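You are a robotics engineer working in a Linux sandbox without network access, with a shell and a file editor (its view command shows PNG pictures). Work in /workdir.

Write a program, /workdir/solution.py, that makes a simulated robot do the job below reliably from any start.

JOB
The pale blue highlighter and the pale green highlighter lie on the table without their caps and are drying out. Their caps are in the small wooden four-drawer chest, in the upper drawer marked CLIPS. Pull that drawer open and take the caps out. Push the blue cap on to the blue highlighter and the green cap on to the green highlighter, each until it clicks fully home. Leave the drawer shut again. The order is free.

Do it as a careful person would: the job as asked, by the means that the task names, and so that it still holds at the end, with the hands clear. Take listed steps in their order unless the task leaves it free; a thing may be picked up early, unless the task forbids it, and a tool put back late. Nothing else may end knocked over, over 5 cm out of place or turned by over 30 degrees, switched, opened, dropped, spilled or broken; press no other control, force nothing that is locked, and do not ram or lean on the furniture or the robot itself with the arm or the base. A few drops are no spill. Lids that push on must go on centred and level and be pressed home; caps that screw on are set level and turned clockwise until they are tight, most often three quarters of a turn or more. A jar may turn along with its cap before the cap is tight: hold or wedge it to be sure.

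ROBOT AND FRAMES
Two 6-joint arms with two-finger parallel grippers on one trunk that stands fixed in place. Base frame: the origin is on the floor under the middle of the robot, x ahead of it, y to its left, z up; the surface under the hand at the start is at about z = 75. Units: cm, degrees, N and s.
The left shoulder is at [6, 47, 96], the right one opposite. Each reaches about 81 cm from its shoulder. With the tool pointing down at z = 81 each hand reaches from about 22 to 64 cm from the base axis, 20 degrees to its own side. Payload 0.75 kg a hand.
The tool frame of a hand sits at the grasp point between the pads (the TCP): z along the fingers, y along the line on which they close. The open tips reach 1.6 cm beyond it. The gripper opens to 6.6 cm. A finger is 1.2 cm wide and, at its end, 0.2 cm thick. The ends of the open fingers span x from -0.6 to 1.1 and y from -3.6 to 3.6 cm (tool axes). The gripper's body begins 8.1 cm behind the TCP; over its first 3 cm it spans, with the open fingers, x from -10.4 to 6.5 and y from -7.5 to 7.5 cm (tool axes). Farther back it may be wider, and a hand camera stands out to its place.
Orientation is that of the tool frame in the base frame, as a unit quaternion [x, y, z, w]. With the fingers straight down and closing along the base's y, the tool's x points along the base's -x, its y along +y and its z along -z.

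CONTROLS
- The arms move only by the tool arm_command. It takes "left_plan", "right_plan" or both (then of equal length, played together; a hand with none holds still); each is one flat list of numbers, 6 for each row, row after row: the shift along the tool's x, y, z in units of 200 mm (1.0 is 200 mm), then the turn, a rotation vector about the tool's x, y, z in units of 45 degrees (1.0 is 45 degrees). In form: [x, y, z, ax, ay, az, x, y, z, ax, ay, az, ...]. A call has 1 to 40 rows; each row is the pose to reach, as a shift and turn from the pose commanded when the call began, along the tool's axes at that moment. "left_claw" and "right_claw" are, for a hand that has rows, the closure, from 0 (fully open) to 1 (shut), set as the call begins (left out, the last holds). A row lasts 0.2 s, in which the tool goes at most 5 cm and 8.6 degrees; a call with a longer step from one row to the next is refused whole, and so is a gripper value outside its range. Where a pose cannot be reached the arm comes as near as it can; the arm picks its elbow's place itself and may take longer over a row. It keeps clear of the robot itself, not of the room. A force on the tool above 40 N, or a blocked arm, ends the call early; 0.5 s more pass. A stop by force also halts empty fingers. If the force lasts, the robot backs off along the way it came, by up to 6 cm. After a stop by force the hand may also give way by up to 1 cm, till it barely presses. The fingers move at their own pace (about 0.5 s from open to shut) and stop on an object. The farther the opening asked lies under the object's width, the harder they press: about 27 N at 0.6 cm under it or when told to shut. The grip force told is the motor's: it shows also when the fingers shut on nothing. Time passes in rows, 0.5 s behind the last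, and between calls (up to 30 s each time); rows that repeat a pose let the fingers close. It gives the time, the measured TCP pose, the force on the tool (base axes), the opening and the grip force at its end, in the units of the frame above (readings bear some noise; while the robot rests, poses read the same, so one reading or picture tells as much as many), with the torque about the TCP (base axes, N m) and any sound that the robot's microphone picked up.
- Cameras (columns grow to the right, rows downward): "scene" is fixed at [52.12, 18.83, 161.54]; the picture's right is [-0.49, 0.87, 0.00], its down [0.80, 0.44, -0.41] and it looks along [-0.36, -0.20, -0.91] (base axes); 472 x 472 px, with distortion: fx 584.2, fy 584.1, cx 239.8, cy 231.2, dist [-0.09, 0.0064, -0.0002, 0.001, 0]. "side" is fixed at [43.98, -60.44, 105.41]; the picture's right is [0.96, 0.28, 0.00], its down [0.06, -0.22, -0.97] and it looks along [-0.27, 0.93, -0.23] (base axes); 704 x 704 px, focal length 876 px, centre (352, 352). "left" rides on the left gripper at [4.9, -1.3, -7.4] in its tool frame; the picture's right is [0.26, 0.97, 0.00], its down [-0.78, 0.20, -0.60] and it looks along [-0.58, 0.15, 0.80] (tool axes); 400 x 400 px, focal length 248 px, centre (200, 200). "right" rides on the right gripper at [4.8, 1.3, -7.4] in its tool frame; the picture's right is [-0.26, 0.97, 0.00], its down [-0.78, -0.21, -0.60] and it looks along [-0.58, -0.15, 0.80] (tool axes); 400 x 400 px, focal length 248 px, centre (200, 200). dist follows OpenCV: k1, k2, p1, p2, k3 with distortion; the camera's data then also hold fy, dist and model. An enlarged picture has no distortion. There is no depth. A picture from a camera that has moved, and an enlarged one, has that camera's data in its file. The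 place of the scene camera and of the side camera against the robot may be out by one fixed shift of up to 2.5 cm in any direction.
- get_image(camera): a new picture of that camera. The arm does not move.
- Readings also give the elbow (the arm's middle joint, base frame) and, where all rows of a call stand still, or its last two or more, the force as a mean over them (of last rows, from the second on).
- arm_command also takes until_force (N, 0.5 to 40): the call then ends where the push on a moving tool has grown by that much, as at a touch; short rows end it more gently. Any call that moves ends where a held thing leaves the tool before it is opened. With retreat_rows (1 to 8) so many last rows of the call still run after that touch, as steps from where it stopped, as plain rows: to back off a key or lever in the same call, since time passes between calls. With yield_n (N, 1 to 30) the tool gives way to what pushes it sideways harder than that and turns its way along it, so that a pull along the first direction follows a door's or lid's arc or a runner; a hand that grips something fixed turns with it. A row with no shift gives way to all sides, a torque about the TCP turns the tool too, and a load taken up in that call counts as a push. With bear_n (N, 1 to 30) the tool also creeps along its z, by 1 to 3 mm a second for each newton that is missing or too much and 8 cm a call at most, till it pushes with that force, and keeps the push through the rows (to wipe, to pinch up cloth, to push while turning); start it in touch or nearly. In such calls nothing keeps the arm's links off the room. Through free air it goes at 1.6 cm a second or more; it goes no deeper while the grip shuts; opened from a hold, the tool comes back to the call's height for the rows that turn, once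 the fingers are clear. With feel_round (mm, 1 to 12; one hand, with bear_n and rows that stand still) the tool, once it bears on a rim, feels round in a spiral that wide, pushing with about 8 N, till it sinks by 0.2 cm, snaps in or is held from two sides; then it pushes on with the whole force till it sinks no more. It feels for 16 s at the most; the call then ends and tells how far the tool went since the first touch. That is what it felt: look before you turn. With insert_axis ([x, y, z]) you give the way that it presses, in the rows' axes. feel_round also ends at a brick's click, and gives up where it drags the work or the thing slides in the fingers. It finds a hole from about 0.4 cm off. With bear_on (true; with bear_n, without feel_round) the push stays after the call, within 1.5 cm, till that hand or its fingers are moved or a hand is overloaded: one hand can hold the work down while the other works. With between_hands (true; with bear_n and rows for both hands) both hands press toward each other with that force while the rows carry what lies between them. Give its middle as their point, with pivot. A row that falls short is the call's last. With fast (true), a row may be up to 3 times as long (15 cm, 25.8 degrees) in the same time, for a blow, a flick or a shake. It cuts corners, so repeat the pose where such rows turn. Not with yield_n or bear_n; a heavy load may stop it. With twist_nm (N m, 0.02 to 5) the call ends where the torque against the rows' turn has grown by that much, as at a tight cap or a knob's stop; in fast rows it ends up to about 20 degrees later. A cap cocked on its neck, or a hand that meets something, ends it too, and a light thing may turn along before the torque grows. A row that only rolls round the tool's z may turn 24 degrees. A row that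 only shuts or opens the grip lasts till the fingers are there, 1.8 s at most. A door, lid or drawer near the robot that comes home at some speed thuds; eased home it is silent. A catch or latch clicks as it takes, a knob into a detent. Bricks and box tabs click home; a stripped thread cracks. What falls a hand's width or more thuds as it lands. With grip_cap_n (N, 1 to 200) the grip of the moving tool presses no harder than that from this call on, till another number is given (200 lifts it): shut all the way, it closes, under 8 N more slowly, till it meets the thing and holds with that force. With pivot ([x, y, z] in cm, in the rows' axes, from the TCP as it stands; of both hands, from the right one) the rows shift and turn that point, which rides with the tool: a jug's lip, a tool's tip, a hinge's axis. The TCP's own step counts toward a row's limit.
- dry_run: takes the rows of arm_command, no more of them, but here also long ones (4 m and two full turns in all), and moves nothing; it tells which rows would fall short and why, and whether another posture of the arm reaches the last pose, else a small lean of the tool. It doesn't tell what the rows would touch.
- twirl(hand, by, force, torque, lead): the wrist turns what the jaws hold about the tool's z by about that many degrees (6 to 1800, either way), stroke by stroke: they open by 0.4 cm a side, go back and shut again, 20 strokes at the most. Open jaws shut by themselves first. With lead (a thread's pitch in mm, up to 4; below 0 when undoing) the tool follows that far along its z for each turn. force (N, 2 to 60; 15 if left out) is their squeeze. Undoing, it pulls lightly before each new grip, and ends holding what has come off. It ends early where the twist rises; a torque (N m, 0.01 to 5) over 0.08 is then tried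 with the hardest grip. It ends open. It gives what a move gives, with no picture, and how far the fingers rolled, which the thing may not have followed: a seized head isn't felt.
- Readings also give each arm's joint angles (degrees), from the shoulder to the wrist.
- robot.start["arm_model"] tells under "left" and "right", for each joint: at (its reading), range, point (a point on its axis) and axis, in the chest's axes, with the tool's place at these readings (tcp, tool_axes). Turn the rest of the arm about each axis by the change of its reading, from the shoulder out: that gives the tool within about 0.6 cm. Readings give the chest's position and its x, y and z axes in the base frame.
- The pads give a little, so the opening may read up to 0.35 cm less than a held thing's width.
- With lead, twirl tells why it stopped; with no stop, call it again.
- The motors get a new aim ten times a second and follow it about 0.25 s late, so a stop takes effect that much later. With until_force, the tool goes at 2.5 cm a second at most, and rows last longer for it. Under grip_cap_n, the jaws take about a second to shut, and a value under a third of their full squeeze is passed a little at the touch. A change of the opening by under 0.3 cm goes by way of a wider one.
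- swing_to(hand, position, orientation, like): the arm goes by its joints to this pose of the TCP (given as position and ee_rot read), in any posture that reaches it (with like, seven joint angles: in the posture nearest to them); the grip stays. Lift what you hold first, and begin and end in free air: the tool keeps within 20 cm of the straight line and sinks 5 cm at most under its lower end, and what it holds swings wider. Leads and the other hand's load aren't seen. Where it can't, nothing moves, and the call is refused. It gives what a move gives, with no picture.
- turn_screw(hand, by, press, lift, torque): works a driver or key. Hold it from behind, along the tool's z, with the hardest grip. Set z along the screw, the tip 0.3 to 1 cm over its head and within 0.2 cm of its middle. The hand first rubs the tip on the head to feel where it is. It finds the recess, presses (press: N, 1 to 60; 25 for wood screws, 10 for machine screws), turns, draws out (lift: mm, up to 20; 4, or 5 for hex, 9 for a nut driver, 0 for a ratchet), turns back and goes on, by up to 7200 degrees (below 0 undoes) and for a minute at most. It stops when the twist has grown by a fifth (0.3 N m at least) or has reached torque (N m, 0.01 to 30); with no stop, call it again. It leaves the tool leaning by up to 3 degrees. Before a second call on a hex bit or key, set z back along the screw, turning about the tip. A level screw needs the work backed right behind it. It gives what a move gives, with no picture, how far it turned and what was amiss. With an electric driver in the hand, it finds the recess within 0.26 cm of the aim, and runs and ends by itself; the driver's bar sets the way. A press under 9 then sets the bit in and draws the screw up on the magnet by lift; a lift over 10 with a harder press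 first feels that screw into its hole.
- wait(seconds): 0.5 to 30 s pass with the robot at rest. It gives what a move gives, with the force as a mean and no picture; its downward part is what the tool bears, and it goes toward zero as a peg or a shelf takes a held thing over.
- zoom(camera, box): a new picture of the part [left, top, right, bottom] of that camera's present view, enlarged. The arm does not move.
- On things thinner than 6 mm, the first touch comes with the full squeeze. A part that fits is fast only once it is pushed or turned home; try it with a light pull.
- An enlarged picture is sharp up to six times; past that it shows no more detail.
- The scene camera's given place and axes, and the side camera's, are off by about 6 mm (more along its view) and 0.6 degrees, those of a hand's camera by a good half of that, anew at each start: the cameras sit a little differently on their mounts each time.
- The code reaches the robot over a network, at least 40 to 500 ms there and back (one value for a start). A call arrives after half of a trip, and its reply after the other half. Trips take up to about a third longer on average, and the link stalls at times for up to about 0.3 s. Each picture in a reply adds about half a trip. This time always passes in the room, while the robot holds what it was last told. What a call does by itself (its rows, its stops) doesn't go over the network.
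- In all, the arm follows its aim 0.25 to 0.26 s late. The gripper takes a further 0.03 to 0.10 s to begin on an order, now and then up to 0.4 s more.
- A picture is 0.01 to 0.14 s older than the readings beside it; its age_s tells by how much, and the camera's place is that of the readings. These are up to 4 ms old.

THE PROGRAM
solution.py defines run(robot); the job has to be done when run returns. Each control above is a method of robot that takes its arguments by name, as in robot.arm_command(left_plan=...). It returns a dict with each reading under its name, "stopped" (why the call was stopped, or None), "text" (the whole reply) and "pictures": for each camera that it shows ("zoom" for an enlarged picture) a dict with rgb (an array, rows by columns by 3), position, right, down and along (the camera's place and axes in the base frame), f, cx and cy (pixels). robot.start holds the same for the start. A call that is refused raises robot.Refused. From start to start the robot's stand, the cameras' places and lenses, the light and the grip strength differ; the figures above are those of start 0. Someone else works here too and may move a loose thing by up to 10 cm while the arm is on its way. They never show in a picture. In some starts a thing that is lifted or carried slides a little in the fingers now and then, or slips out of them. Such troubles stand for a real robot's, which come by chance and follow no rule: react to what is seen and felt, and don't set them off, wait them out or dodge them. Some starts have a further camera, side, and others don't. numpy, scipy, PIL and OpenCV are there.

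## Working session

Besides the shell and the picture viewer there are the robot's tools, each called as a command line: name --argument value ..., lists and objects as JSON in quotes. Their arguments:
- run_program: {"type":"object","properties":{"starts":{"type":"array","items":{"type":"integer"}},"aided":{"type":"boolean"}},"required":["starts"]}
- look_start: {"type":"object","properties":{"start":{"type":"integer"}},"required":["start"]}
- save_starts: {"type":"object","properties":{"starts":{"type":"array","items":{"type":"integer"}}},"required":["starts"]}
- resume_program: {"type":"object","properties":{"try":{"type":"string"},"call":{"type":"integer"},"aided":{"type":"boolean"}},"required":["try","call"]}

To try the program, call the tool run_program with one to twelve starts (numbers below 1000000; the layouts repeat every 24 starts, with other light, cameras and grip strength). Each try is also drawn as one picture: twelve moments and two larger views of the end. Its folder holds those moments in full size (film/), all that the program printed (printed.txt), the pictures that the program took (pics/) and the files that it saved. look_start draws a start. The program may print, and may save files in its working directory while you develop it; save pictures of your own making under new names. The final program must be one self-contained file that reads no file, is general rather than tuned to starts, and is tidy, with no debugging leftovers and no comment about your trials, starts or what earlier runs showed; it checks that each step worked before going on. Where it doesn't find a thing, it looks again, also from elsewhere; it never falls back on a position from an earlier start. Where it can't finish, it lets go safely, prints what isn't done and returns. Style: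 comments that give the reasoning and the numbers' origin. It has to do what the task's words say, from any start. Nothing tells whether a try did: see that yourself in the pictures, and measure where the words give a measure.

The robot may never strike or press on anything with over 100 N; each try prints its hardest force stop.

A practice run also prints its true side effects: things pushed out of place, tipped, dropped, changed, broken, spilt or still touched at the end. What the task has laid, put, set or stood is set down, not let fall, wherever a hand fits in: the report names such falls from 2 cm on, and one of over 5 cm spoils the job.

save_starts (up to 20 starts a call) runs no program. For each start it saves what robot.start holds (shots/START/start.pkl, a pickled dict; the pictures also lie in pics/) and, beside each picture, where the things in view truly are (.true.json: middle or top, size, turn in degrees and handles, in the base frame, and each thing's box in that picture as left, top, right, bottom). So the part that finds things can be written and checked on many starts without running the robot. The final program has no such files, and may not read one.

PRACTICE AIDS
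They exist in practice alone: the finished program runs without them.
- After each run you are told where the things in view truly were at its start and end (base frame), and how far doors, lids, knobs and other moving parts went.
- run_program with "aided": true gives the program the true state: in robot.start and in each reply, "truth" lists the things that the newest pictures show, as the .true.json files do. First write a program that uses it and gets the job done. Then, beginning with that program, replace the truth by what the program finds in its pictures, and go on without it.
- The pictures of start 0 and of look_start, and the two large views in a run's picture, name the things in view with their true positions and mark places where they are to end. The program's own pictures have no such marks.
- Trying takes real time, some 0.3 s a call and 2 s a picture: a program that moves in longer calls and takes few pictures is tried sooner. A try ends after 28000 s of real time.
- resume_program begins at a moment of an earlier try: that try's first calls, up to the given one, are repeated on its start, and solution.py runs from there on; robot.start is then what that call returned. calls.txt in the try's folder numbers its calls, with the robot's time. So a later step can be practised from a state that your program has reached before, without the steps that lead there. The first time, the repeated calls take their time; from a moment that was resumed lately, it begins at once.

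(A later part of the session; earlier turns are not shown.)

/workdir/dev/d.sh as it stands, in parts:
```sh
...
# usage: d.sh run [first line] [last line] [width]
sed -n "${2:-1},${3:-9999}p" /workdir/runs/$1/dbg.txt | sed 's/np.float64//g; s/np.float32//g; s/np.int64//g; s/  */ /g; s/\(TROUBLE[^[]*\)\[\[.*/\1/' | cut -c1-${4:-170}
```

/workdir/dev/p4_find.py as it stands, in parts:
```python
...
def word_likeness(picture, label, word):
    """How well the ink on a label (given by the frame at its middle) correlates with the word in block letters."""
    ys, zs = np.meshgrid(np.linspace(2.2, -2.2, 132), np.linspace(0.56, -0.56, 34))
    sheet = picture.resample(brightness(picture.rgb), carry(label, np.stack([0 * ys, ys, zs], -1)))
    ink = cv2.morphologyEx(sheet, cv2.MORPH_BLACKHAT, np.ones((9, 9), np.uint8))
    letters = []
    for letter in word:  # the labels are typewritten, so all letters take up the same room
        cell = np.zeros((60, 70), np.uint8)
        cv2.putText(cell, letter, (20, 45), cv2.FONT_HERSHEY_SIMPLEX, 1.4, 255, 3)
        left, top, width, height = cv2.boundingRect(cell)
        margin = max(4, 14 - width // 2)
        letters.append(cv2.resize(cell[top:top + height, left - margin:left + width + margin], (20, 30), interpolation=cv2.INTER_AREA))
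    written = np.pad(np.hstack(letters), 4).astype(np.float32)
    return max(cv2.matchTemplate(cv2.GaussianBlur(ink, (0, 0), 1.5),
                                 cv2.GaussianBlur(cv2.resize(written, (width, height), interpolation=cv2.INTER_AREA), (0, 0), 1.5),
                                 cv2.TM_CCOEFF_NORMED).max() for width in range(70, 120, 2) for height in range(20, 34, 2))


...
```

```bash
cd /workdir/dev; grep -n "" ../runs/032_start129/dbg.txt | sed 's/np.float64//g; s/np.float32//g; s/np.int64//g; s/  */ /g' | awk -F: '$1>0' | grep -v "travel" | sed -n '/t=215/,/t=275/p' | cut -c1-330
```

```text
71:[151 t=215] table right 1 False [33.46 -9.9 75.94] [0.06 1. 0. ] 1.0 62 0.08
72:[151 t=215] table right 4 False [43.26 -9.59 75.58] [ 0.03 1. -0.01] 1.0 49 -0.15
73:[151 t=215] laid [0.68 0.04 0.31] 1.7707514691564155
75:[154 t=220] table right 1 False [33.27 -9.35 75.81] [ 0.06 1. -0.01] 1.0 55 0.09
76:[154 t=220] table right 4 False [43.03 -9.38 76.02] [ 0.04 1. -0. ] 1.0 47 -0.18
77:[154 t=220] grip right (((0.0), (30.0), (0.0)), (0.72)) 3.4
79:[157 t=227] realign [(array([-0.1 , 0.06, -0.1 ]), (1.0), (81), (0.04)), (array([-0.1 , 0.06, -0.1 ]), (1.0), (81), (0.04)), (array([-0.1 , 0.06, -0.12]), (1.0), (81), (0.04)), (array([-0.09, 0.81, -0.32]), (0.82), (80), (0.04)), (array([-0.06, -0.25, 0.54]), (0.91), (82), (0.03)), (array([-0.05, 1.93, -0.19]), (0.64), (81), 
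80:[158 t=227] track [42.96 -9.28 75.85] 1.0 141 -0.12
81:[158 t=227] miss [ 0.43 3.04 -8.65 -0.28 -0.45 0.03]
82:[161 t=232] track [42.83 -9.24 75.72] 1.0 136 -0.16
83:[161 t=232] miss [ 0.04 1.48 -4.76 -0.82 -0.24 0.03]
84:[164 t=234] track [42.83 -9.15 75.65] 0.99 158 -0.14
85:[164 t=234] miss [ 0.01 0.76 -2.35 -0.29 -0. 0.64]
86:[167 t=237] track [42.78 -9.14 75.61] 0.99 155 -0.16
87:[167 t=237] miss [-0.13 -0.02 -0.04 -0.36 -0.08 0.64]
88:[168 t=239] shut 1.38
89:[171 t=242] held right [ 0.05 0.03 -0.04 0.32 -0.75 0.39] [0.84 0.84 0.47 0.46 0.44] [260]
91:[174 t=255] chest [35.23 17.24 73.9 -1.62 5.27 3.82] 10.85 0.95
92:[175 t=255] cap [ 7.53 -4.16 10.13] [0.09 0.04 0.99] 0.98 -0.18
93:[176 t=255] examine [ 0.13 -0.19 -0.36] [0.09 0.04 0.99] 93 [0.75 0.61 0.61 0.46 0.45 0.44 0.49 0.52 0.75]
94:[176 t=255] grip left (((0.0), (20.0), (-10.0)), (0.51)) 2.4
96:[179 t=261] track [34.64 6.57 85.16] 0.93 161 -0.17
97:[179 t=261] miss [ 1.29 -2.61 -8.15 -1.12 -1.34 -0.9 ]
98:[182 t=265] track [34.91 6.72 85.14] 0.83 193 -0.17
99:[182 t=265] miss [ 0.32 -0.87 -5.22 -0.73 -0.94 -1.54]
100:[185 t=268] track [35.25 6.91 85.08] 0.73 269 -0.18
101:[185 t=268] miss [ 0.53 -0.57 -2.24 -1.34 -1.32 0.51]
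102:[187 t=271] TROUBLE something is in the fingers' way [[33.2, -10.5, 75.6, -2.0, 90], [42.9, -9.4, 78.6, -152.0, 90], [33.3, -5.1, 75.6, -1.0, 90], [36.2, 6.0, 83.9, -97.0, 90]]
104:[192 t=276] chest [35.38 17.33 73.85 -1.65 5.11 3.95] 10.89 0.94
106:[196 t=280] chest [35.59 18.79 73.28 -0.1 5.65 5.04] 11.01 0.75
108:[200 t=285] held right [ 0.02 0.01 -0.04 0.51 -1.74 0.07] [0.93 0.93] [245]
109:[204 t=293] put 1.7999999999999998 [ 0.05 -0.08 0.13 0. 0.36 -0.41]
111:[210 t=301] table right 1 False [33.25 -9.38 75.79] [ 0.06 1. -0.01] 1.0 55 0.09
112:[210 t=301] table right 4 False [43.19 -9.37 76.05] [ 0.06 1. -0.01] 1.0 47 -0.18
114:[213 t=307] table right 1 False [33.06 -9.31 76.03] [ 0.06 1. -0.01] 1.0 54 0.1
115:[213 t=307] table right 1 True [36.03 3.17 76.86] [0. 0. 1.] 0.92 13 -0.03
117:[216 t=312] table right 1 False [33.49 -9.92 75.96] [0.06 1. 0. ] 1.0 61 0.09
119:[219 t=318] table right 4 False [43.37 -9.29 75.82] [0.07 1. 0.01] 1.0 47 -0.15
123:[228 t=340] chest [35.79 19.46 72.91 0.55 5.44 5.49] 11.09 0.82
124:[231 t=346] chest [36.43 19.46 73.21 0.23 4.76 6.19] 11.08 1.0
125:[234 t=348] chest [36.73 19.4 73.39 0.08 4.66 6.57] 11.08 1.0
126:[237 t=351] chest [36.97 19.35 73.51 -0.03 4.38 6.76] 11.08 0.97
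127:[241 t=364] slid [10.83 0.53 -0.06 -0.76 0.79 -0.99] 1.41
128:[245 t=369] chest [36.27 17.97 73.91 -1.36 5.25 5.05] 0.0 0.96
130:[248 t=374] table left 1 False [30.62 -8.72 75.63] [-0.01 1. 0.01] 1.0 47 0.06
131:[248 t=374] table left 4 False [39.88 -7.56 75.4 ] [-0.03 1. 0.02] 1.0 34 -0.12
133:[251 t=380] table left 1 False [31.15 -8.48 75.66] [-0.03 1. -0.01] 1.0 43 0.06
134:[251 t=380] table left 4 False [40.46 -6.91 75.43] [-0.04 1. -0. ] 1.0 31 -0.12
136:[254 t=385] TROUBLE the green cap was not found [[33.2, -10.5, 75.6, -2.0, 90], [43.2, -9.4, 75.6, -92.0, 90], [33.3, -5.1, 75.6, -1.0, 90]]
138:[259 t=392] table right 1 False [33.24 -9.27 75.75] [ 0.06 1. -0.01] 1.0 56 0.09
139:[259 t=392] table right 4 False [43.22 -9.28 76.06] [ 0.06 1. -0.01] 1.0 48 -0.17
140:[259 t=392] grip right (((0.0), (30.0), (0.0)), (0.72)) 3.4
142:[262 t=399] realign [(array([-0.07, -0.03, -0.16]), (1.0), (81), (0.01)), (array([-0.07, -0.03, -0.17]), (1.0), (81), (0.01)), (array([-0.07, -0.03, -0.17]), (1.0), (81), (0.01)), (array([-0.1 , 0.18, -0.65]), (0.94), (80), (0.01)), (array([-0.08, -0.05, -0.25]), (1.0), (81), (0.01)), (array([ 0.03, 1.92, -0.33]), (0.65), (8
143:[263 t=399] track [43.18 -9.29 75.8 ] 1.0 139 -0.14
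144:[263 t=399] miss [ 0.28 3.24 -8.2 0.78 -0.25 0.68]
145:[266 t=404] track [43.05 -9.24 75.71] 1.0 136 -0.12
146:[266 t=404] miss [ 0.02 1.57 -4.7 0.32 -0.22 0.67]
147:[269 t=406] track [42.99 -9.19 75.65] 0.99 157 -0.16
148:[269 t=406] miss [-0.02 0.91 -2.48 -0.27 0.37 0.64]
149:[272 t=409] track [42.97 -9.12 75.61] 0.99 152 -0.16
150:[272 t=409] miss [-0.02 -0.02 0.04 -0.26 -0.06 0.24]
151:[273 t=411] shut 1.35
152:[276 t=414] held right [ 0.05 0.02 -0.04 0.89 -0.52 0.38] [0.87 0.86 0.46 0.42 0.43] [265]
154:[279 t=431] chest [36.1 18.09 73.76 -1.19 5.19 4.82] 0.02 0.97
155:[282 t=434] chest [36.58 18.2 73.94 -1.09 4.95 5.37] 0.02 0.98
156:[285 t=436] chest [36.86 18.18 74.11 -1.23 4.78 5.56] 0.01 0.98
157:[288 t=439] chest [37.04 18.14 74.19 -1.29 4.66 5.8 ] 0.01 0.97
158:[291 t=447] slid [-11. -0.62 0.01 0.39 -0.69 1.03] 1.41
159:[295 t=451] chest [35.98 19.33 73.04 0.38 5.24 6.69] 11.11 0.86
161:[298 t=459] chest [35.4 17.04 73.86 -1.93 5.34 4.61] 10.96 0.96
162:[299 t=459] cap [ 9.08 -4.82 8.04] [-0.99 0.05 0.1 ] 0.74 -0.2
163:[300 t=459] examine [-0.24 0.38 0.66] [ 0.99 -0.05 -0.09] 83 [0.5 0.62 0.66 0.5 0.55 0.47 0.92 0.67]
164:[300 t=459] TROUBLE there is no room for the fingers [[33.2, -10.5, 75.6, -2.0, 90], [42.9, -9.7, 78.3, 51.0, 91], [33.3, -5.1, 75.6, -1.0, 90], [36.2, 5.9, 83.9, -96.0, 90]]
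166:[305 t=468] chest [35.24 17.17 73.91 -1.54 5.07 4.69] 10.89 0.93
168:[309 t=471] chest [35.45 18.73 73.29 0.11 5.68 5.77] 11.02 0.75
170:[313 t=477] held right [ 0.02 0.01 0. -0.07 -1.52 -0.02] [0.83 0.77] [240]
171:[317 t=484] put 1.7999999999999998 [-0.26 -0.27 0.1 -0.14 0.88 -0.26]
173:[323 t=492] table right 1 False [33.23 -9.33 75.81] [ 0.06 1. -0.01] 1.0 55 0.1
174:[323 t=492] table right 4 False [42.9 -9.52 76.08] [ 0.08 1. -0.01] 1.0 47 -0.18
176:[326 t=498] table right 1 False [33.03 -9.31 76.03] [ 0.06 1. -0.01] 1.0 54 0.1
177:[326 t=498] table right 1 True [36.25 2.94 75.59] [1. 0.03 0.01] 0.73 22 -0.04
179:[329 t=503] table right 1 False [33.57 -9.88 75.94] [0.06 1. 0. ] 1.0 62 0.08
180:[329 t=503] table right 4 False [43.24 -9.87 75.73] [0.07 1. 0. ] 1.0 46 -0.16
181:[329 t=503] table right 1 True [ 19.36 -12.61 76.78] [0. 0. 1.] 0.8 15 -0.05
183:[332 t=509] table right 4 False [43.08 -9.47 75.77] [0.09 1. 0. ] 0.98 47 -0.15
186:[338 t=522] table right 1 True [ 46.97 -68.12 75.65] [ 1. 0.01 -0. ] 0.74 19 -0.11
188:[341 t=528] chest [35.61 19.25 72.92 0.58 5.52 6.16] 11.11 0.81
189:[344 t=533] chest [36.23 19.36 73.16 0.37 4.91 6.96] 11.1 1.0
190:[347 t=536] chest [36.56 19.26 73.35 0.15 4.77 7.24] 11.1 0.99
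191:[350 t=539] chest [36.84 19.2 73.54 0.07 4.45 7.44] 11.1 0.97
192:[354 t=552] slid [10.77 0.65 -0.06 -0.45 0.45 -1.26] 1.41
193:[358 t=556] chest [36.15 17.85 73.94 -1.39 5.26 5.25] -0.0 0.96
195:[362 t=564] table left 1 False [30.64 -8.71 75.58] [-0.01 1. 0.01] 1.0 47 0.07
196:[362 t=564] table left 4 False [39.67 -7.82 75.42] [-0.01 1. 0.02] 1.0 35 -0.13
198:[365 t=569] table left 1 False [31.21 -8.7 75.62] [-0.02 1. -0.02] 1.0 43 0.07
199:[365 t=569] table left 4 False [40.31 -7.3 75.47] [-0.02 1. -0. ] 1.0 32 -0.12
201:[368 t=573] TROUBLE the green cap was not found [[33.2, -10.5, 75.6, -2.0, 90], [42.9, -9.6, 75.6, -93.0, 90], [33.3, -5.1, 75.6, -1.0, 90]]
203:[373 t=580] table right 1 False [33.23 -9.33 75.76] [ 0.06 1. -0.01] 1.0 56 0.09
204:[373 t=580] table right 4 False [42.95 -9.52 76.07] [ 0.08 1. -0.01] 1.0 49 -0.17
205:[373 t=580] grip right (((0.0), (20.0), (0.0)), (0.79)) 3.4
207:[376 t=586] realign [(array([ 0.03, 0.16, -0.17]), (1.0), (86), (0.02)), (array([ 0.03, 0.16, -0.17]), (1.0), (86), (0.02)), (array([ 0.03, 0.16, -0.15]), (1.0), (86), (0.02)), (array([ 0.03, 0.16, -0.21]), (1.0), (87), (0.02)), (array([ 0.08, -0.02, 0.43]), (0.91), (87), (0.02)), (array([ 0.18, 2.3 , -0.28]), (0.6), (90), (
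208:[377 t=586] track [43. -9.32 75.89] 1.0 144 -0.17
209:[377 t=586] miss [ 0.23 2.57 -8.22 0.41 -0.22 0.08]
210:[380 t=591] track [41.74 -9.57 77.1 ] 0.08 145 -0.03
211:[381 t=593] TROUBLE it is no longer where it was seen [[33.2, -10.5, 75.6, -2.0, 90], [37.0, -6.2, 75.6, -71.0, 90], [33.3, -5.1, 75.6, -1.0, 90], [74.2, -5.6, 75.6, -90.0, 90]]
213:[386 t=598] table right 1 False [33.26 -9.25 75.77] [ 0.06 1. -0.01] 1.0 56 0.08
214:[386 t=598] table right 4 False [37.17 -5.95 75.81] [0.09 1. 0.01] 1.0 48 -0.14
215:[386 t=598] grip right (((0.0), (20.0), (10.0)), (0.5)) 3.4
217:[389 t=604] realign [(array([-0.19, -0.11, -0.06]), (1.0), (80), (-0.03)), (array([-4.5 , -4.75, -0.91]), (0.84), (68), (0.2)), (array([-4.26, -4.37, -0.36]), (0.83), (72), (0.2)), (array([-3.39, -2.95, 1.89]), (0.58), (85), (0.19)), (array([-4.54, -4.8 , -1. ]), (0.85), (67), (0.19)), (array([-0.19, -0.11, -0.06]), (1.0), (
218:[390 t=604] track [37.02 -6.01 75.76] 1.0 136 -0.17
219:[390 t=604] miss [ 0.45 2.06 -7.78 0.33 -0.83 0.43]
220:[393 t=608] track [36.95 -5.99 75.62] 0.99 132 -0.17
221:[393 t=608] miss [ 0.23 1.5 -4.51 -0.1 -0.66 0.68]
222:[396 t=611] track [36.89 -5.91 75.6 ] 0.98 158 -0.2
223:[396 t=611] miss [ 0.1 0.69 -2.24 -0.21 0.11 0.15]
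224:[399 t=614] track [36.85 -5.89 75.57] 0.93 156 -0.19
225:[399 t=614] miss [ 0. 0.1 -0.22 -0.85 -0.03 0.74]
226:[402 t=616] track [36.84 -5.86 75.55] 0.93 167 -0.19
227:[402 t=616] miss [-0.11 0.02 -0.22 -0.78 0.28 0.47]
228:[405 t=618] track [36.85 -5.85 75.55] 0.93 171 -0.19
229:[405 t=618] miss [-0.13 0. -0.22 -0.69 0.07 0.69]
230:[406 t=620] shut 1.38
231:[409 t=623] held right [ 0.02 -0. -0.06 -3.09 1.73 -0.54] [0.77 0.74 0.63 0.63 0.55] [287]
233:[412 t=638] chest [35.9 18.07 73.78 -1. 5.22 5.16] -0.01 0.97
234:[415 t=641] chest [36.41 18.17 73.92 -1.09 4.79 5.81] -0.01 0.98
235:[418 t=644] chest [36.72 18.15 74.1 -1.13 4.76 5.97] -0.01 0.97
236:[421 t=646] chest [36.92 18.05 74.21 -1.31 4.56 6.08] -0.02 0.97
237:[424 t=654] slid [-10.99 -0.81 0.05 0.46 -0.56 0.69] 1.41
238:[428 t=659] chest [35.8 19.16 73.12 0.44 5.14 7.29] 11.07 0.92
240:[431 t=664] chest [35.18 16.93 73.89 -1.91 5.22 5.24] 10.93 0.94
241:[432 t=664] cap [ 9.18 -5.03 7.66] [ 0.99 -0.09 -0.15] 0.84 -0.23
242:[433 t=664] examine [-0.48 0.74 1.26] [ 0.99 -0.05 -0.12] 82 [0.6 0.6 0.91 0.74 0.57 0.66 0.69 0.57]
243:[433 t=664] TROUBLE there is no room for the fingers [[33.2, -10.5, 75.6, -2.0, 90], [37.5, -5.5, 79.5, -14.0, 89], [33.3, -5.1, 75.6, -1.0, 90], [36.1, 5.7, 83.9, -95.0, 90]]
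245:[438 t=673] chest [35.06 17.05 73.87 -1.57 5.13 5.26] 10.89 0.96
247:[442 t=676] chest [35.43 18.33 73.03 -0.47 5.9 6.18] 11.12 0.74
249:[446 t=682] held right [ 0. 0.01 -0.02 -0.29 -0.22 -0.16] [0.85 0.85] [280]
250:[452 t=691] put 3.0 [ 0.22 0.06 -0.22 0.27 -0.17 -0.25]
252:[458 t=699] table right 1 False [33.25 -9.37 75.76] [ 0.06 1. -0.01] 1.0 55 0.1
253:[458 t=699] table right 4 False [38.64 -8.6 75.89] [0.09 1. 0. ] 1.0 46 -0.14
255:[461 t=704] table right 1 False [33.08 -9.4 76.03] [ 0.06 1. -0.01] 1.0 55 0.1
256:[461 t=704] table right 1 True [35.96 2.49 76.85] [-0. 0. 1.] 0.85 13 -0.01
258:[464 t=710] table right 1 False [33.56 -9.89 75.94] [0.06 1. 0. ] 1.0 61 0.09
259:[464 t=710] table right 4 False [38.88 -9.04 75.95] [0.08 1. 0.01] 1.0 47 -0.15
260:[464 t=710] table right 1 True [ 19.27 -12.82 76.86] [ 0. -0. 1.] 0.73 15 -0.05
262:[467 t=716] table right 4 False [38.69 -8.44 75.57] [0.1 1. 0.01] 0.98 45 -0.15
265:[473 t=729] table right 1 True [ 46.92 -68.21 75.58] [0.99 0.1 0.02] 0.74 19 -0.13
267:[476 t=735] chest [35.45 19.15 72.91 0.61 5.63 6.87] 11.14 0.81
268:[479 t=740] chest [36.03 19.19 73.12 0.39 5.13 7.54] 11.13 1.0
269:[482 t=743] chest [36.44 19.14 73.39 0.24 4.75 7.78] 11.13 0.99
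270:[485 t=745] chest [36.62 19.09 73.5 0.18 4.6 8.07] 11.13 0.97
271:[489 t=758] slid [10.93 0.77 -0.03 -0.77 0.67 -0.99] 1.41
272:[493 t=763] chest [36.07 17.66 73.94 -1.29 5.4 6.7 ] -0.01 0.96
274:[496 t=768] table left 1 False [30.67 -8.68 75.61] [-0.01 1. 0.01] 1.0 48 0.08
275:[496 t=768] table left 4 False [35.7 -7.31 75.44] [0. 1. 0.01] 1.0 35 -0.14
277:[499 t=774] table left 1 False [31.14 -8.8 75.65] [-0.03 1. 0.02] 1.0 42 0.07
278:[499 t=774] table left 4 False [36.15 -6.91 75.51] [-0.01 1. -0. ] 1.0 32 -0.14
280:[502 t=778] TROUBLE the green cap was not found [[33.2, -10.5, 75.6, -2.0, 90], [38.5, -8.7, 75.6, -93.0, 90], [33.3, -5.1, 75.6, -1.0, 90]]
282:[507 t=786] table right 1 False [33.25 -9.24 75.74] [ 0.06 1. -0.01] 1.0 56 0.09
283:[507 t=786] table right 4 False [38.65 -8.46 75.84] [ 0.09 1. -0. ] 1.0 47 -0.14
284:[507 t=786] grip right (((0.0), (20.0), (0.0)), (0.79)) 3.4
286:[510 t=791] realign [(array([-0.05, 0.03, 0.09]), (1.0), (86), (-0.02)), (array([-0.05, 0.03, 0.09]), (1.0), (86), (-0.02)), (array([-0.05, 0.03, 0.11]), (1.0), (86), (-0.02)), (array([-0.06, 0.03, 0.03]), (1.0), (85), (-0.02)), (array([-5.84, -1.97, -0.94]), (0.77), (61), (0.22)), (array([-4.75, -0.65, 2.1 ]), (0.57), (76),
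287:[511 t=791] track [38.63 -8.42 75.89] 1.0 142 -0.17
288:[511 t=791] miss [ 0.24 2.4 -8.37 0.34 -0.38 0.26]
289:[514 t=796] track [38.49 -8.36 75.75] 1.0 141 -0.17
290:[514 t=796] miss [ 0.07 1.15 -4.77 0.16 0.11 0.41]
291:[517 t=799] track [38.46 -8.35 75.71] 0.99 158 -0.18
292:[517 t=799] miss [-0.03 0.61 -2.49 -0.09 0.16 0.67]
293:[520 t=802] track [38.37 -8.31 75.68] 0.99 155 -0.18
294:[520 t=802] miss [ 0.01 -0.02 -0.11 0.11 0.22 0.68]
295:[521 t=804] shut 1.38
296:[522 t=805] TROUBLE it slipped out of the right hand [[33.2, -10.5, 75.6, -2.0, 90], [38.7, -8.7, 75.8, 179.0, 89], [33.3, -5.1, 75.6, -1.0, 90], [74.2, -5.6, 75.6, -90.0, 90]]
297:[523 t=806] STOP stopped (right hand): the held thing left the tool; the commanded pose is now the measured one
299:[527 t=810] table right 1 False [33.21 -9.26 75.74] [ 0.06 1. -0.01] 1.0 56 0.09
300:[527 t=810] table right 4 False [38.71 -8.48 75.85] [ 0.11 0.99 -0. ] 1.0 47 -0.14
301:[527 t=810] grip right (((0.0), (30.0), (0.0)), (0.71)) 3.4
303:[530 t=817] realign [(array([-0.14, -0.12, 0.02]), (1.0), (87), (-0.0)), (array([-0.14, -0.12, 0.02]), (1.0), (87), (-0.0)), (array([-0.14, -0.12, 0.02]), (1.0), (87), (-0.0)), (array([-0.14, -0.12, -0.03]), (1.0), (86), (-0.0)), (array([-5.46, -1.61, 0.3 ]), (0.76), (68), (0.23)), (array([-4.87, -1.1 , 1.98]), (0.59), (78),
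304:[531 t=817] track [38.6 -8.57 75.84] 1.0 139 -0.15
305:[531 t=817] miss [ 0.59 3.08 -7.58 0.8 -0.75 0.7 ]
306:[534 t=822] track [38.5 -8.52 75.71] 1.0 139 -0.15
307:[534 t=822] miss [-0. 1.79 -4.18 0.28 -0.38 0.74]
308:[537 t=825] track [38.47 -8.53 75.68] 0.99 155 -0.17
309:[537 t=825] miss [ 0.18 0.89 -2.2 -0.11 -0.36 0.79]
310:[540 t=827] track [38.42 -8.44 75.6 ] 0.99 151 -0.17
311:[540 t=827] miss [-0.03 0.09 0.01 -0.37 0.16 0.83]
312:[541 t=829] shut 1.38
313:[544 t=832] held right [ 0.07 0.01 -0.08 1.22 -1.42 -0.01] [0.88 0.8 0.46 0.48 0.43] [251]
315:[547 t=848] chest [35.82 17.72 73.77 -1.02 5.29 6.54] -0.03 0.95
316:[550 t=851] chest [36.32 17.85 73.93 -0.99 4.97 7.1 ] -0.02 0.98
317:[553 t=854] chest [36.66 17.83 74.09 -1.17 4.76 7.38] -0.03 0.98
318:[556 t=856] chest [36.85 17.8 74.2 -1.25 4.66 7.61] -0.04 0.97
319:[560 t=865] slid [-11. -0.94 0.02 0.53 -0.46 0.94] 1.41
320:[564 t=870] chest [35.73 18.98 73.06 0.52 5.34 8.48] 11.12 0.88
322:[567 t=877] chest [35.2 16.82 73.86 -1.74 5.34 6.49] 10.94 0.96
323:[568 t=877] cap [ 9.11 -4.92 7.84] [ 0.99 -0.07 -0.16] 0.88 -0.2
324:[569 t=877] examine [-0.58 0.79 1.34] [ 0.99 -0.04 -0.13] 81 [0.64 0.58 0.91 0.74 0.59 0.64 0.71 0.53]
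325:[569 t=877] TROUBLE there is no room for the fingers [[33.2, -10.5, 75.6, -2.0, 90], [38.6, -8.9, 79.0, 179.0, 90], [33.3, -5.1, 75.6, -1.0, 90], [36.3, 5.6, 83.9, -94.0, 90]]
327:[574 t=885] chest [35.07 16.89 73.9 -1.4 5.16 6.46] 10.89 0.95
329:[578 t=889] chest [35.45 18.21 73.03 -0.25 5.85 7.39] 11.13 0.74
330:[579 t=889] cap [ 9.42 -4.83 7.83] [ 0.98 -0.08 -0.19] 0.71 -0.22
331:[580 t=889] examine [-0.76 0.58 1.27] [ 0.99 -0.01 -0.11] 82 [0.53 0.46 0.92 0.59 0.56 0.62 0.69 0.53]
332:[580 t=889] TROUBLE there is no room for the fingers [[33.2, -10.5, 75.6, -2.0, 90], [38.5, -9.0, 78.8, 75.0, 90], [33.3, -5.1, 75.6, -1.0, 90], [36.3, 5.6, 83.9, -94.0, 90]]
334:[583 t=898] held right [ 0.01 0.03 -0.06 0.63 -0.42 1.19] [0.86 0.84] [251]
335:[587 t=905] put 1.7999999999999998 [-0.15 -0.13 0.21 -0.01 0.14 -0.17]
337:[593 t=916] chest [35.45 18.92 72.95 0.65 5.55 8.08] 11.15 0.8
338:[596 t=921] chest [36.02 18.94 73.16 0.39 5.08 8.65] 11.13 1.0
339:[599 t=924] chest [36.39 18.9 73.36 0.22 4.86 8.93] 11.13 0.99
340:[602 t=926] chest [36.61 18.93 73.53 0.26 4.56 9.36] 11.13 0.96
341:[606 t=939] slid [10.81 1.09 -0.05 -0.54 0.43 -0.93] 1.41
342:[610 t=943] chest [35.88 17.62 73.92 -1.13 5.4 7.22] -0.04 0.96
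```

```bash
cd /workdir; ls runs/032_start129/dbg | awk -F_ '$1>=170 && $1<=200'; sed -n 172,192p runs/032_start129/calls.txt; cat dev/mont.py; cat dev/hooks.py
```

```text
170_chest.jpg
171_chest.jpg
172_chest.jpg
173_chest.jpg
174_chest.jpg
175_chest.jpg
176_chest.jpg
177_chest.jpg
178_chest.jpg
179_chest.jpg
180_held.jpg
181_pen.jpg
182_pen.jpg
183_pen.jpg
184_pen.jpg
185_pen.jpg
186_pen.jpg
187_pen.jpg
188_pen.jpg
189_pen.jpg
190_chest.jpg
191_chest.jpg
192_chest.jpg
193_chest.jpg
194_chest.jpg
195_chest.jpg
196_chest.jpg
197_chest.jpg
198_chest.jpg
199_chest.jpg
200_chest.jpg
172 254.3 s arm_command
173 255.4 s wait
174 255.5 s get_image
175 255.8 s zoom
176 256.9 s zoom
177 260.0 s arm_command
178 261.1 s wait
179 261.2 s zoom
180 263.8 s arm_command
181 264.9 s wait
182 264.9 s zoom
183 266.7 s arm_command
184 267.8 s wait
185 267.9 s zoom
186 269.5 s arm_command
187 271.3 s arm_command
188 272.1 s swing_to
189 272.9 s swing_to
190 274.6 s arm_command
191 275.6 s wait
192 275.7 s get_image
import sys,glob
from PIL import Image,ImageDraw
def mont(files,out,cols=4,size=400):
    rows=(len(files)+cols-1)//cols
    W=Image.new('RGB',(min(cols,len(files))*size,rows*size))
    for i,f in enumerate(files):
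        im=Image.open(f).convert('RGB'); im.thumbnail((size,size)) if max(im.size)>size else None
        if max(im.size)<size:
            s=size/max(im.size); im=im.resize((int(im.size[0]*s),int(im.size[1]*s)),Image.BICUBIC)
        ImageDraw.Draw(im).text((2,2),f.split('/')[-1][:-4],fill=(255,255,0))
        W.paste(im,((i%cols)*size,(i//cols)*size))
    W.save(out)
if __name__=='__main__':
    cols,size=int(sys.argv[1]),int(sys.argv[2])
    mont(sys.argv[3:],'/workdir/pics/m.png',cols,size)

# ======== development hooks
import pickle, sys, time, os
np.set_printoptions(precision=2, suppress=True, linewidth=220)
LOG=[]; TRUTH={}; STATE={}; JOB=[]; SHAPES=[id(PEN),id(CAP),id(CAPPED)]
_job_init=Job.__init__
def _spy_job(self,robot): _job_init(self,robot); JOB[:]=[self]
Job.__init__=_spy_job
class Spy:
    def __init__(s,r): s._r=r; s.start=r.start; s.Refused=r.Refused; s.t=0; s.n=0; s._keep(r.start)
    def _keep(s,r):
        if r.get('truth'): TRUTH['now']=r['truth']
        if 'time' in r: s.t=r['time']
    def __getattr__(s,k):
        f=getattr(s._r,k)
        def g(**a):
            s.n+=1
            if JOB and k in('zoom','get_image'):
                j=JOB[0]; STATE[s.n]=dict(mounts=[a.mount for a in j.team],held={a.side:(SHAPES.index(id(v[0])),v[1]) for a,v in j.held.items()},bridge=j.bridge,twist=j.twist,chest=j.chest,out=j.out)
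            r=f(**a); s._keep(r)
            LOG.append((k,a,{x:y for x,y in r.items()}))
            if r.get('stopped'): dbg('   STOP',r['stopped'])
            for key in r:
                if 'sound' in key or 'hear' in key: dbg('   SOUND',key,r[key])
            return r
        return g
def truth(name): return [t for t in TRUTH.get('now',[]) if t['name']==name]
def true_joint():
    P=[t for t in truth('highlighter') if t['centre'][2]>78]; C=[t for t in truth('highlighter cap') if t['tilt']>20 and t['centre'][2]>78]
    if not P or not C: return ''
    def d(t): a,b=np.radians([t['yaw'],t['tilt']]); g=np.sign(np.sin(a)); return np.array([g*np.cos(a)*np.sin(b),g*np.sin(a)*np.sin(b),np.cos(b)])
    p,c=P[0],C[0]; z=d(p); z=z*np.sign(z[1]); w=d(c); w=w*np.sign(w[1]); y=unit(np.cross(Z,z)); x=np.cross(y,z)
    v=np.array(c['centre'])-1.8*w-np.array(p['centre'])-3.45*z
    return f"TRUE {np.array([v@x,v@y,v@z])} {p['yaw']:.0f}/{p['tilt']} {c['yaw']:.0f}/{c['tilt']}"
NF=[0]
_fit_init=Fit.__init__
def _spy_fit(self,sights,place,spread,reaches,start=None):
    _fit_init(self,sights,place,spread,reaches,start)
    self._dbg=(sights,place(np.zeros(len(spread)) if start is None else np.array(start,float)))
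Fit.__init__=_spy_fit
def show(fit,name):
    sights,f0=fit._dbg; pics={}
    for s,a,b in zip(sights,f0,fit.frames):
        p=s.picture
        if id(p.rgb) not in pics:
            im=np.ascontiguousarray((255*(p.rgb[...,::-1]/255.)**.75).astype(np.uint8))
            pics[id(p.rgb)]=im
        im=pics[id(p.rgb)]
        pts,nr,fd,cl=s.edges(b,3); px=p.project(carry(b,pts)); ok=cl&(abs(((px-fd)*nr).sum(1))<1.5)
        for q,o in zip(px,ok): cv2.circle(im,(int(q[0]*8-4),int(q[1]*8-4)),5,(0,200,0) if o else (0,0,255),-1,cv2.LINE_AA,3)
    os.makedirs('dbg',exist_ok=True)
    for im in pics.values():
        NF[0]+=1
        cv2.putText(im,f'{np.round(fit.share,2)} {fit.seen}',(3,im.shape[0]-6),0,.42,(0,255,255),1,cv2.LINE_AA)
        cv2.imwrite(f'dbg/{NF[0]:03d}_{name}.jpg',im,[1,90])
SPY=[None]
def dbg(*a):
    with open('dbg.txt','a') as f: print(f'[{SPY[0].n} t={SPY[0].t:.0f}]',*a,file=f)
_run=run
def run(robot):
    SPY[0]=Spy(robot)
    try: _run(SPY[0])
    except Exception as e:
        import traceback; dbg(traceback.format_exc()); print('CRASH',repr(e))
    finally: pickle.dump((robot.start,LOG),open('log.pkl','wb')); pickle.dump(STATE,open('state.pkl','wb'))
```

```bash
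cd /workdir/dev; cat p0_geom.py p1_fit.py p2_shapes.py
```

```text
import copy
from contextlib import suppress
from functools import partial
from itertools import islice, product

import cv2
import numpy as np
from scipy.ndimage import gaussian_filter1d, map_coordinates
from scipy.spatial import ConvexHull
from scipy.spatial.transform import Rotation

X, Y, Z = np.eye(3)


# ---------------------------------------------------------------- poses (4 x 4 matrices; cm, degrees)

def turn(vector):
    return Rotation.from_rotvec(vector, degrees=True).as_matrix()


def turn_vector(matrix):
    return Rotation.from_matrix(matrix).as_rotvec(degrees=True)


def unit(vector):
    return np.asarray(vector, float) / np.linalg.norm(vector)


def angle(a, b):
    return np.degrees(np.arccos(np.clip(unit(a) @ unit(b), -1, 1)))


def pose(position=(0, 0, 0), axes=np.eye(3)):
    result = np.eye(4)
    result[:3, :3], result[:3, 3] = axes, position
    return result


def inverse(frame):
    return pose(-frame[:3, :3].T @ frame[:3, 3], frame[:3, :3].T)


def carry(frame, points):
    """Points given in the frame, in the axes that the frame itself is given in."""
    return np.asarray(points, float) @ frame[:3, :3].T + frame[:3, 3]


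def moved(frame, shift, rotation=(0, 0, 0)):
    """The frame shifted, and turned about its own origin, both along the outer axes."""
    return pose(frame[:3, 3] + shift, turn(rotation) @ frame[:3, :3])


def nudged(frame, step):
    """The frame shifted by step[:3] and turned by step[3:6] along its own axes."""
    return frame @ pose(step[:3], turn(step[3:6]))


def difference(goal, frame):
    """The shift and the turn, as one vector of six, with which moved() takes the frame to the goal."""
    return np.r_[goal[:3, 3] - frame[:3, 3], turn_vector(goal[:3, :3] @ frame[:3, :3].T)]


def line(start, goal, pace, swing):
    """Poses on the straight way from start to goal, so many cm and degrees apart at most."""
    shift, rotation = np.split(difference(goal, start), 2)
    count = int(np.ceil(max(np.linalg.norm(shift) / pace, np.linalg.norm(rotation) / swing, 1)))
    return [moved(start, shift * share, rotation * share) for share in np.linspace(0, 1, count + 1)]


def heading(vector):
    return np.degrees(np.arctan2(vector[1], vector[0]))


def hand_axes(yaw, lean):
    """Fingers down and closing along y, then leant with the tips forward, then turned about the vertical."""
    return turn(Z * yaw) @ turn(-Y * lean) @ np.diag([-1.0, 1.0, -1.0])


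# ---------------------------------------------------------------- pictures and the fit of shapes to their edges

class Picture:
    """A picture with its camera; .frame has the columns right, down, along and place."""

    def __init__(self, data):
        u, _, v = np.linalg.svd(np.column_stack([data["right"], data["down"], data["along"]]))
        self.frame = pose(data["position"], u @ v)
        self.f, self.centre = data["f"], np.array([data["cx"], data["cy"]])
        self.k1 = data["dist"][0] if "dist" in data else 0.0
        self.rgb = np.asarray(data["rgb"], np.float32)
        self.size = len(self.rgb)
        self.hidden = []  # convex solids that hide what lies behind them, in the frame's outer axes

    def without(self, solids):
        result = copy.copy(self)
        result.hidden = self.hidden + list(solids)
        return result

    def project(self, points):
        local = (np.asarray(points, float) - self.frame[:3, 3]) @ self.frame[:3, :3]
        flat = local[..., :2] / np.maximum(local[..., 2:], 0.5)
        if self.k1:
            flat = flat * (1 + self.k1 * np.minimum((flat ** 2).sum(-1, keepdims=True), 1.0))
        return flat * self.f + self.centre

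    def ray(self, pixel):
        return unit(self.frame[:3, :3] @ np.r_[(np.asarray(pixel) - self.centre) / self.f, 1.0])

    def inside(self, pixels, margin=0):
        return ((pixels > margin) & (pixels < self.size - margin)).all(-1)

    def mask(self, solids, grow=0):
        result = np.zeros((self.size, self.size), np.uint8)
        for solid in solids:
            hull = cv2.convexHull(np.round((self.project(solid) - 0.5) * 8).astype(np.int32))
            cv2.fillConvexPoly(result, hull, 1, shift=3)
        kernel = cv2.getStructuringElement(cv2.MORPH_ELLIPSE, (2 * abs(grow) + 1,) * 2)
        return (cv2.dilate if grow > 0 else cv2.erode)(result, kernel) > 0

    def resample(self, image, points):
        """What the image (of this picture's size) shows at a grid of points in space; 0 outside it."""
        pixels = (self.project(points) - 0.5).astype(np.float32)
        return cv2.remap(image.astype(np.float32), pixels[..., 0], pixels[..., 1], cv2.INTER_LINEAR)


def sample(image, pixels, order=1):
    return map_coordinates(image, [pixels[..., 1] - 0.5, pixels[..., 0] - 0.5], order=order, mode="nearest")


def outline(picture, solids, frame, spacing=4.0):
    """Points on the outline of convex solids given in the frame, with their outward normals in the picture."""
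    hulls = []
    for solid in solids:
        pixels = picture.project(carry(frame, solid))
        order = cv2.convexHull(pixels.astype(np.float32), returnPoints=False).ravel()
        side = np.roll(pixels[order], -1, 0) - pixels[order]
        length = np.linalg.norm(side, axis=1) + 1e-9
        hulls.append((solid[order], pixels[order], np.c_[side[:, 1], -side[:, 0]] / length[:, None], length))
    points, normals = [], []
    for corners, _, normal, length in hulls:
        ends = np.cumsum(length)
        along = np.arange(spacing / 2, ends[-1], max(spacing, ends[-1] / 600))
        k = np.searchsorted(ends, along)
        share = 1 - (ends[k] - along) / length[k]
        local = corners[k] + share[:, None] * (np.roll(corners, -1, 0)[k] - corners[k])
        pixels = picture.project(carry(frame, local))
        free = np.ones(len(k), bool)
        for other, other_pixels, other_normal, _ in hulls:
            if other is not corners:
                free &= ((pixels[:, None] - other_pixels) * other_normal).sum(-1).max(1) > 1.5
        points.append(local[free])
        normals.append(normal[k][free])
    return np.vstack(points), np.vstack(normals)


def wireframe(picture, solids, frame, spacing=4.0):
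    """Like outline, but with the visible creases between facets too."""
    camera = carry(inverse(frame), picture.frame[:3, 3])
    hulls, ends = [ConvexHull(solid) for solid in solids], []
    for hull in hulls:
        facet, corner = np.nonzero(hull.neighbors > np.arange(len(hull.neighbors))[:, None])
        pair = hull.equations[[facet, hull.neighbors[facet, corner]]]
        facing = (pair @ np.r_[camera, 1] > 0).sum(0)
        shown = (facing == 1) | (facing == 2) & ((pair[0, :, :3] * pair[1, :, :3]).sum(1) < 0.87)  # 30 degrees
        ends.append(hull.points[hull.simplices[facet[:, None], (corner[:, None] + (1, 2)) % 3]][shown])
    ends = np.vstack(ends)
    side = np.diff(picture.project(carry(frame, ends)), axis=1)[:, 0]
    length = np.linalg.norm(side, axis=1) + 1e-9
    total = np.cumsum(length)
    along = np.arange(spacing / 2, total[-1], max(spacing, total[-1] / 1200))
    k = np.searchsorted(total, along)
    points = ends[k, 1] + ((total[k] - along) / length[k])[:, None] * (ends[k, 0] - ends[k, 1])
    free = np.ones(len(k), bool)
    for hull in hulls:  # a point is hidden if its line of sight enters a solid, taken a hair smaller, before it
        near, far = (carry(pose(), at) @ hull.equations[:, :3].T + hull.equations[:, 3] + 0.01 for at in (camera, points))
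        share = near / np.where(near == far, 1e-9, near - far)
        free &= np.where(near > far, share, 0).max(1) > np.where(near <= far, share, 1).min(1).clip(max=1)
    return points[free], (side[:, ::-1] * (1, -1) / length[:, None])[k][free]


class Sight:
    """A shape in one picture, where a measure drawn from the colours falls off across the shape's outline."""

    lines = staticmethod(outline)

    def __init__(self, picture, solids, measure, contrast, margin=3):
        self.picture, self.solids, self.contrast = picture, solids, contrast
        self.image = measure(cv2.GaussianBlur(picture.rgb, (0, 0), 0.8))
        self.blocked = picture.mask(picture.hidden, margin)

    def fall(self, lines, side):
        """How steeply the measure falls along lines of points half a pixel apart, averaged to both sides."""
        profile = sum(sample(self.image, lines + k * side) for k in (-1, 0, 1)) / 3
        return -2 * gaussian_filter1d(profile, 1.5, axis=1, order=1, mode="nearest")

    def edges(self, frame, reach):
        """The shape's points in view, their normals, where the steepest fall near each lies, and if it is clear."""
        points, normals = self.lines(self.picture, self.solids, frame)
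        pixels = self.picture.project(carry(frame, points))
        keep = self.picture.inside(pixels, 3) & ~sample(self.blocked, pixels, 0)
        points, normals, pixels = points[keep], normals[keep], pixels[keep]
        steps = np.arange(-reach - 2, reach + 2.01, 0.5)
        across = pixels[:, None] + steps[:, None] * normals[:, None]
        fall = self.fall(across, normals[:, None, ::-1] * (1.5, -1.5))
        fall[sample(self.blocked, across, 0) | ~self.picture.inside(across, 1)] = 0
        peak = (fall >= np.roll(fall, 1, 1)) & (fall >= np.roll(fall, -1, 1)) & (np.abs(steps) <= reach)
        score = fall * peak * (1 - 0.5 * (steps / reach) ** 2)
        best, rows = np.clip(score.argmax(1), 1, len(steps) - 2), np.arange(len(points))
        before, top, after = (fall[rows, best + k] for k in (-1, 0, 1))
        offset = steps[best] + np.clip(0.25 * (before - after) / np.minimum(before - 2 * top + after, -1e-9), -0.5, 0.5)
        return points, normals, pixels + offset[:, None] * normals, (score[rows, best] > 0) & (top > self.contrast)

    def evidence(self, pixels, normals, blur):
        """How much each pixel looks like an edge with that normal, give or take blur pixels."""
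        across = normals * max(2.5, blur)
        return np.clip(sample(self.image, pixels - across, 0) - sample(self.image, pixels + across, 0), 0, 20 * self.contrast)

    def scores(self, frame, shifts, step):
        """How well the shape fits in the frame after each of the shifts, which are step apart."""
        points, normals = self.lines(self.picture, self.solids, frame, 7.0)
        pixels = self.picture.project(carry(frame, points) + shifts[:, None])
        evidence = self.evidence(pixels, normals, 0.8 * step * self.picture.f / np.linalg.norm((frame - self.picture.frame)[:3, 3]))
        return (evidence * (self.picture.inside(pixels) & ~sample(self.blocked, pixels, 0))).mean(-1)

    def sweep(self, guesses, axes, reach, step):
        """The guesses, best first, each shifted along the axes by up to reach (three numbers) to where it fits best."""
        shifts = grid(reach, step) @ axes.T
        scores = np.array([self.scores(guess, shifts, min(step)) for guess in guesses])
        return [moved(guesses[k], shifts[scores[k].argmax()]) for k in np.argsort(-scores.max(1))]


class CloseSight(Sight):
    """A shape so near that its facets show. A shaded facet may be darker than what is behind it, and a crease stronger
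    than the outline beside it; so all edges are modelled, and any change of colour across them counts."""

    lines = staticmethod(wireframe)

    def __init__(self, picture, solids):
        super().__init__(picture, solids, lambda rgb: np.stack([brightness(rgb), 1.5 * coolness(rgb)]), 0.012)
        self.blocked |= cv2.erode((picture.rgb.min(-1) > 240).astype(np.uint8), np.ones((9, 9))) > 0  # overexposed
        self.maps = {}

    def fall(self, lines, side):
        profiles = [sum(sample(image, lines + k * side) for k in (-1, 0, 1)) / 3 for image in self.image]
        return 2 * np.linalg.norm(gaussian_filter1d(np.array(profiles), 1.5, axis=2, order=1, mode="nearest"), axis=0)

    def evidence(self, pixels, normals, blur):
        size = int(np.clip(round(blur), 1, 6))
        if size not in self.maps:  # for each of 12 directions: the edges that face that way, weak ones nearly as strong
            down, right = np.gradient([cv2.GaussianBlur(image, (0, 0), 0.8) for image in self.image], axis=(1, 2))
            whole = np.sqrt((right ** 2 + down ** 2).sum(0)) + 1e-9
            parts = [np.linalg.norm(right * np.cos(way) + down * np.sin(way), axis=0) for way in np.arange(12) * np.pi / 12]
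            self.maps[size] = np.array([cv2.GaussianBlur(cv2.dilate(((part / whole) ** 8 * whole ** 2 / (whole ** 2 + 0.025 ** 2)).astype(np.float32),
                                                                    np.ones((size // 2 * 2 + 1,) * 2)), (0, 0), size / 2) for part in parts])
        column, row = np.clip(pixels, 0, self.picture.size - 1).astype(int).transpose(2, 0, 1)
        return self.maps[size][np.round(np.arctan2(normals[:, 1], normals[:, 0]) * 12 / np.pi).astype(int) % 12, row, column] - 0.15


def toward(picture, point):
    """Axes across and along the line of sight to the point."""
    ray = unit(point - picture.frame[:3, 3])
    across = unit(np.cross(picture.frame[:3, 1], ray))
    return np.column_stack([across, np.cross(ray, across), ray])


def grid(reach, step):
    return box(*(np.arange(-(far // near), far // near + 1) * near for far, near in zip(reach, step)))


def leant(frame, reach, step):
    """The frame turned about its own axes in all ways, by up to reach (three numbers)."""
    return [nudged(frame, np.r_[0, 0, 0, lean]) for lean in grid(reach, [step] * 3)]


def rivals(shifts, scores, count):
    """The best-scoring shifts that lie over 0.8 cm apart in their first two numbers, that is, across the view."""
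    for _ in range(count):
        best = shifts[scores.argmax()]
        yield best
        scores = np.where(np.linalg.norm((shifts - best)[:, :2], axis=1) < 0.8, -np.inf, scores)


def best_of(fits, enough):
    """The fit with the most points for it over those against it; or the first that is good enough and well in view."""
    tried = []
    for fit in fits:
        tried.append(fit)
        if fit.overall > enough and fit.seen.sum() > 0.7 * tried[0].seen.sum():
            return fit
    return max(tried, key=lambda fit: fit.seen.sum() * (fit.overall - 0.4))


class Fit:
    """Finds the numbers x that lay shapes on their edges.

    place(x) gives one frame for each sight; spread is how far each number is expected to lie from 0. For each
    sight .seen counts its outline points in view and .share tells which part of them has an edge within 1.5 px.
    """

    EDGE_NOISE = 2.0  # px; well over one point's scatter, since neighbours along an edge err together

    def __init__(self, sights, place, spread, reaches, start=None):
        spread = np.asarray(spread, float)
        x = np.zeros(len(spread)) if start is None else np.array(start, float)
        for reach in reaches:
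            edges = [sight.edges(frame, reach) for sight, frame in zip(sights, place(x))]

            def misses(values):
                return np.concatenate([((sight.picture.project(carry(frame, points)) - found) * normals).sum(1)
                                       for sight, frame, (points, normals, found, _) in zip(sights, place(values), edges)])

            clear = np.concatenate([edge[3] for edge in edges])
            miss = misses(x)
            slope = np.column_stack([(misses(x + step) - miss) / 1e-3 for step in np.diag(spread * 1e-3)])
            step = np.zeros(len(x))
            for width in np.geomspace(1.5 * reach, max(1.0, reach / 4), 6):
                weight = clear / (1 + ((miss + slope @ step) / width) ** 2) ** 2 / max(self.EDGE_NOISE, reach / 2) ** 2
                normal = slope.T @ (weight[:, None] * slope) + np.eye(len(x))
                step = -np.linalg.solve(normal, slope.T @ (weight * miss) + x / spread)
            x = x + step * spread
        good = np.split(clear & (np.abs(misses(x)) < 1.5), np.cumsum([len(edge[0]) for edge in edges])[:-1])
        self.x, self.frames = x, place(x)
        self.seen = np.array([len(part) for part in good])
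        self.share = np.array([part.sum() / max(len(part), 1) for part in good])
        self.overall = self.share @ self.seen / max(self.seen.sum(), 1)


def brightness(rgb):
    return np.log(rgb.mean(-1) + 12)


def darkness(rgb):
    return -brightness(rgb)


def blueness(rgb):
    """Wood and brass reflect little blue, so paper and pale plastic stand out against them in it."""
    return np.log(rgb[..., 2] + 12)


def woodness(rgb):
    """Red less blue, against the brightness round about: a ratio pixel by pixel would shift blurred edges."""
    return (rgb[..., 0] - rgb[..., 2]) / cv2.GaussianBlur(rgb[..., 0] + rgb[..., 2] + 20, (0, 0), 8)


def coolness(rgb):
    """Pale blue and pale green against wood, however each is shaded."""
    return np.log((rgb[..., 1] + rgb[..., 2]) / 2 + 8) - np.log(rgb[..., 0] + 8)


def narrowing(picture, point, slack):
    """Reaches for a fit, in px: from what a slack of so many cm comes to at that point, down to 3."""
    widest = max(slack * picture.f / np.linalg.norm(point - picture.frame[:3, 3]), 3)
    return np.r_[np.geomspace(widest, 3, 6), 3]

# ---------------------------------------------------------------- shapes (measured in enlarged pictures)

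TABLE = 75.0


def box(xs, ys, zs):
    return np.array([(x, y, z) for x in xs for y in ys for z in zs], float)


def stacked(*sections):
    """A convex solid through cross-sections, each given as (z, corners in x and y)."""
    return np.array([(x, y, z) for z, corners in sections for x, y in corners])


def circle(diameter):
    around = np.radians(np.arange(0, 360, 15))
    return diameter / 2 * np.c_[np.cos(around), np.sin(around)]


def octagon(*corners):
    return [(i * x, j * y) for x, y in corners for i in (-1, 1) for j in (-1, 1)]


# Pen and cap share one frame once the cap is home: its origin is at the pen's shoulder and the cap's mouth, z runs
# from the pen's tail to the cap's closed end, x across the thin way and y across the wide way.
THIN, WIDE, BARREL, NOSE, CAP_LENGTH = 1.2, 1.5, 9.05, 2.13, 3.6
OCTAGON, CAP_END = octagon((THIN / 2, 0.34), (0.26, WIDE / 2)), octagon((0.42, 0.55), (0.18, WIDE / 2))
FACETS = (0, 40, 90, -40)  # the ways in which the octagon's pairs of flats face
PEN = [stacked((-BARREL, OCTAGON), (-0.04, OCTAGON)),
       box((-THIN / 2, THIN / 2), (-WIDE / 2, WIDE / 2), (-0.04, 0)),
       stacked((0, circle(0.84)), (1.15, circle(0.84)), (1.58, circle(0.52))),
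       box((-0.12, 0.12), (-0.2, 0.2), (1.58, NOSE))]
CAP = [stacked((0, OCTAGON), (2.75, OCTAGON), (CAP_LENGTH, CAP_END))]
CAPPED = [stacked((-BARREL, OCTAGON), (2.75, OCTAGON), (CAP_LENGTH, CAP_END))]

# The chest's frame has its origin at the foot of the front's middle, x into the chest, y to the left and z up.
CHEST = box((0, 15), (-12.5, 12.5), (0, 15))
COLUMN, ROW = 6.1, 7.2  # the drawers lie this far to either side of the middle, and this far above each other
LABEL_Z, KNOB_Z = 12.88, 10.5  # of the upper drawers: the label's middle and that of the knob's head
LABEL = box((-0.08,), (-2.5, 2.5), (-0.75, 0.75))
LABELS = [LABEL + (0, y, z) for y in (-COLUMN, COLUMN) for z in (LABEL_Z, LABEL_Z - ROW)]
TRAVEL, DRAWER_FLOOR = 11.0, 8.2
FRONT, TRAY = box((0, 0.65), (-5.7, 5.7), (7.85, 14.3)), box((0.65, 12), (-5.5, 5.5), (7.85, 13.5))
RIMS, TOP = [box((0.65, 12), (5.1 * side, 5.5 * side), (13.5,)) for side in (-1, 1)], CHEST[1::2]  # lit from above

TIP = np.array([0.42, 0.0, 1.61])  # the middle of the fingers' ends in the tool frame


def fingers(opening):
    """In the tool frame: the fingers' ends, which have straight edges, and hulls round their roots."""
    def solid(side, *levels):  # each level: the way back from the tip, the way back that sets its width, thickness
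        return np.array([(x, side * (opening / 2 + y), TIP[2] - back) for back, spread, thick in levels
                         for x in (-0.07 - 0.35 * spread, 0.91 + 0.2 * spread) for y in (0.1 * back, thick)])
    return ([solid(side, (0, 0, 0.15), (4, 4, 1.98)) for side in (-1, 1)],
            [solid(side, (3.7, 3.7, 1.85), (5, 5.5, 2.4), (6.2, 6.6, 2.6), (9, 6, 2.7)) for side in (-1, 1)])
```

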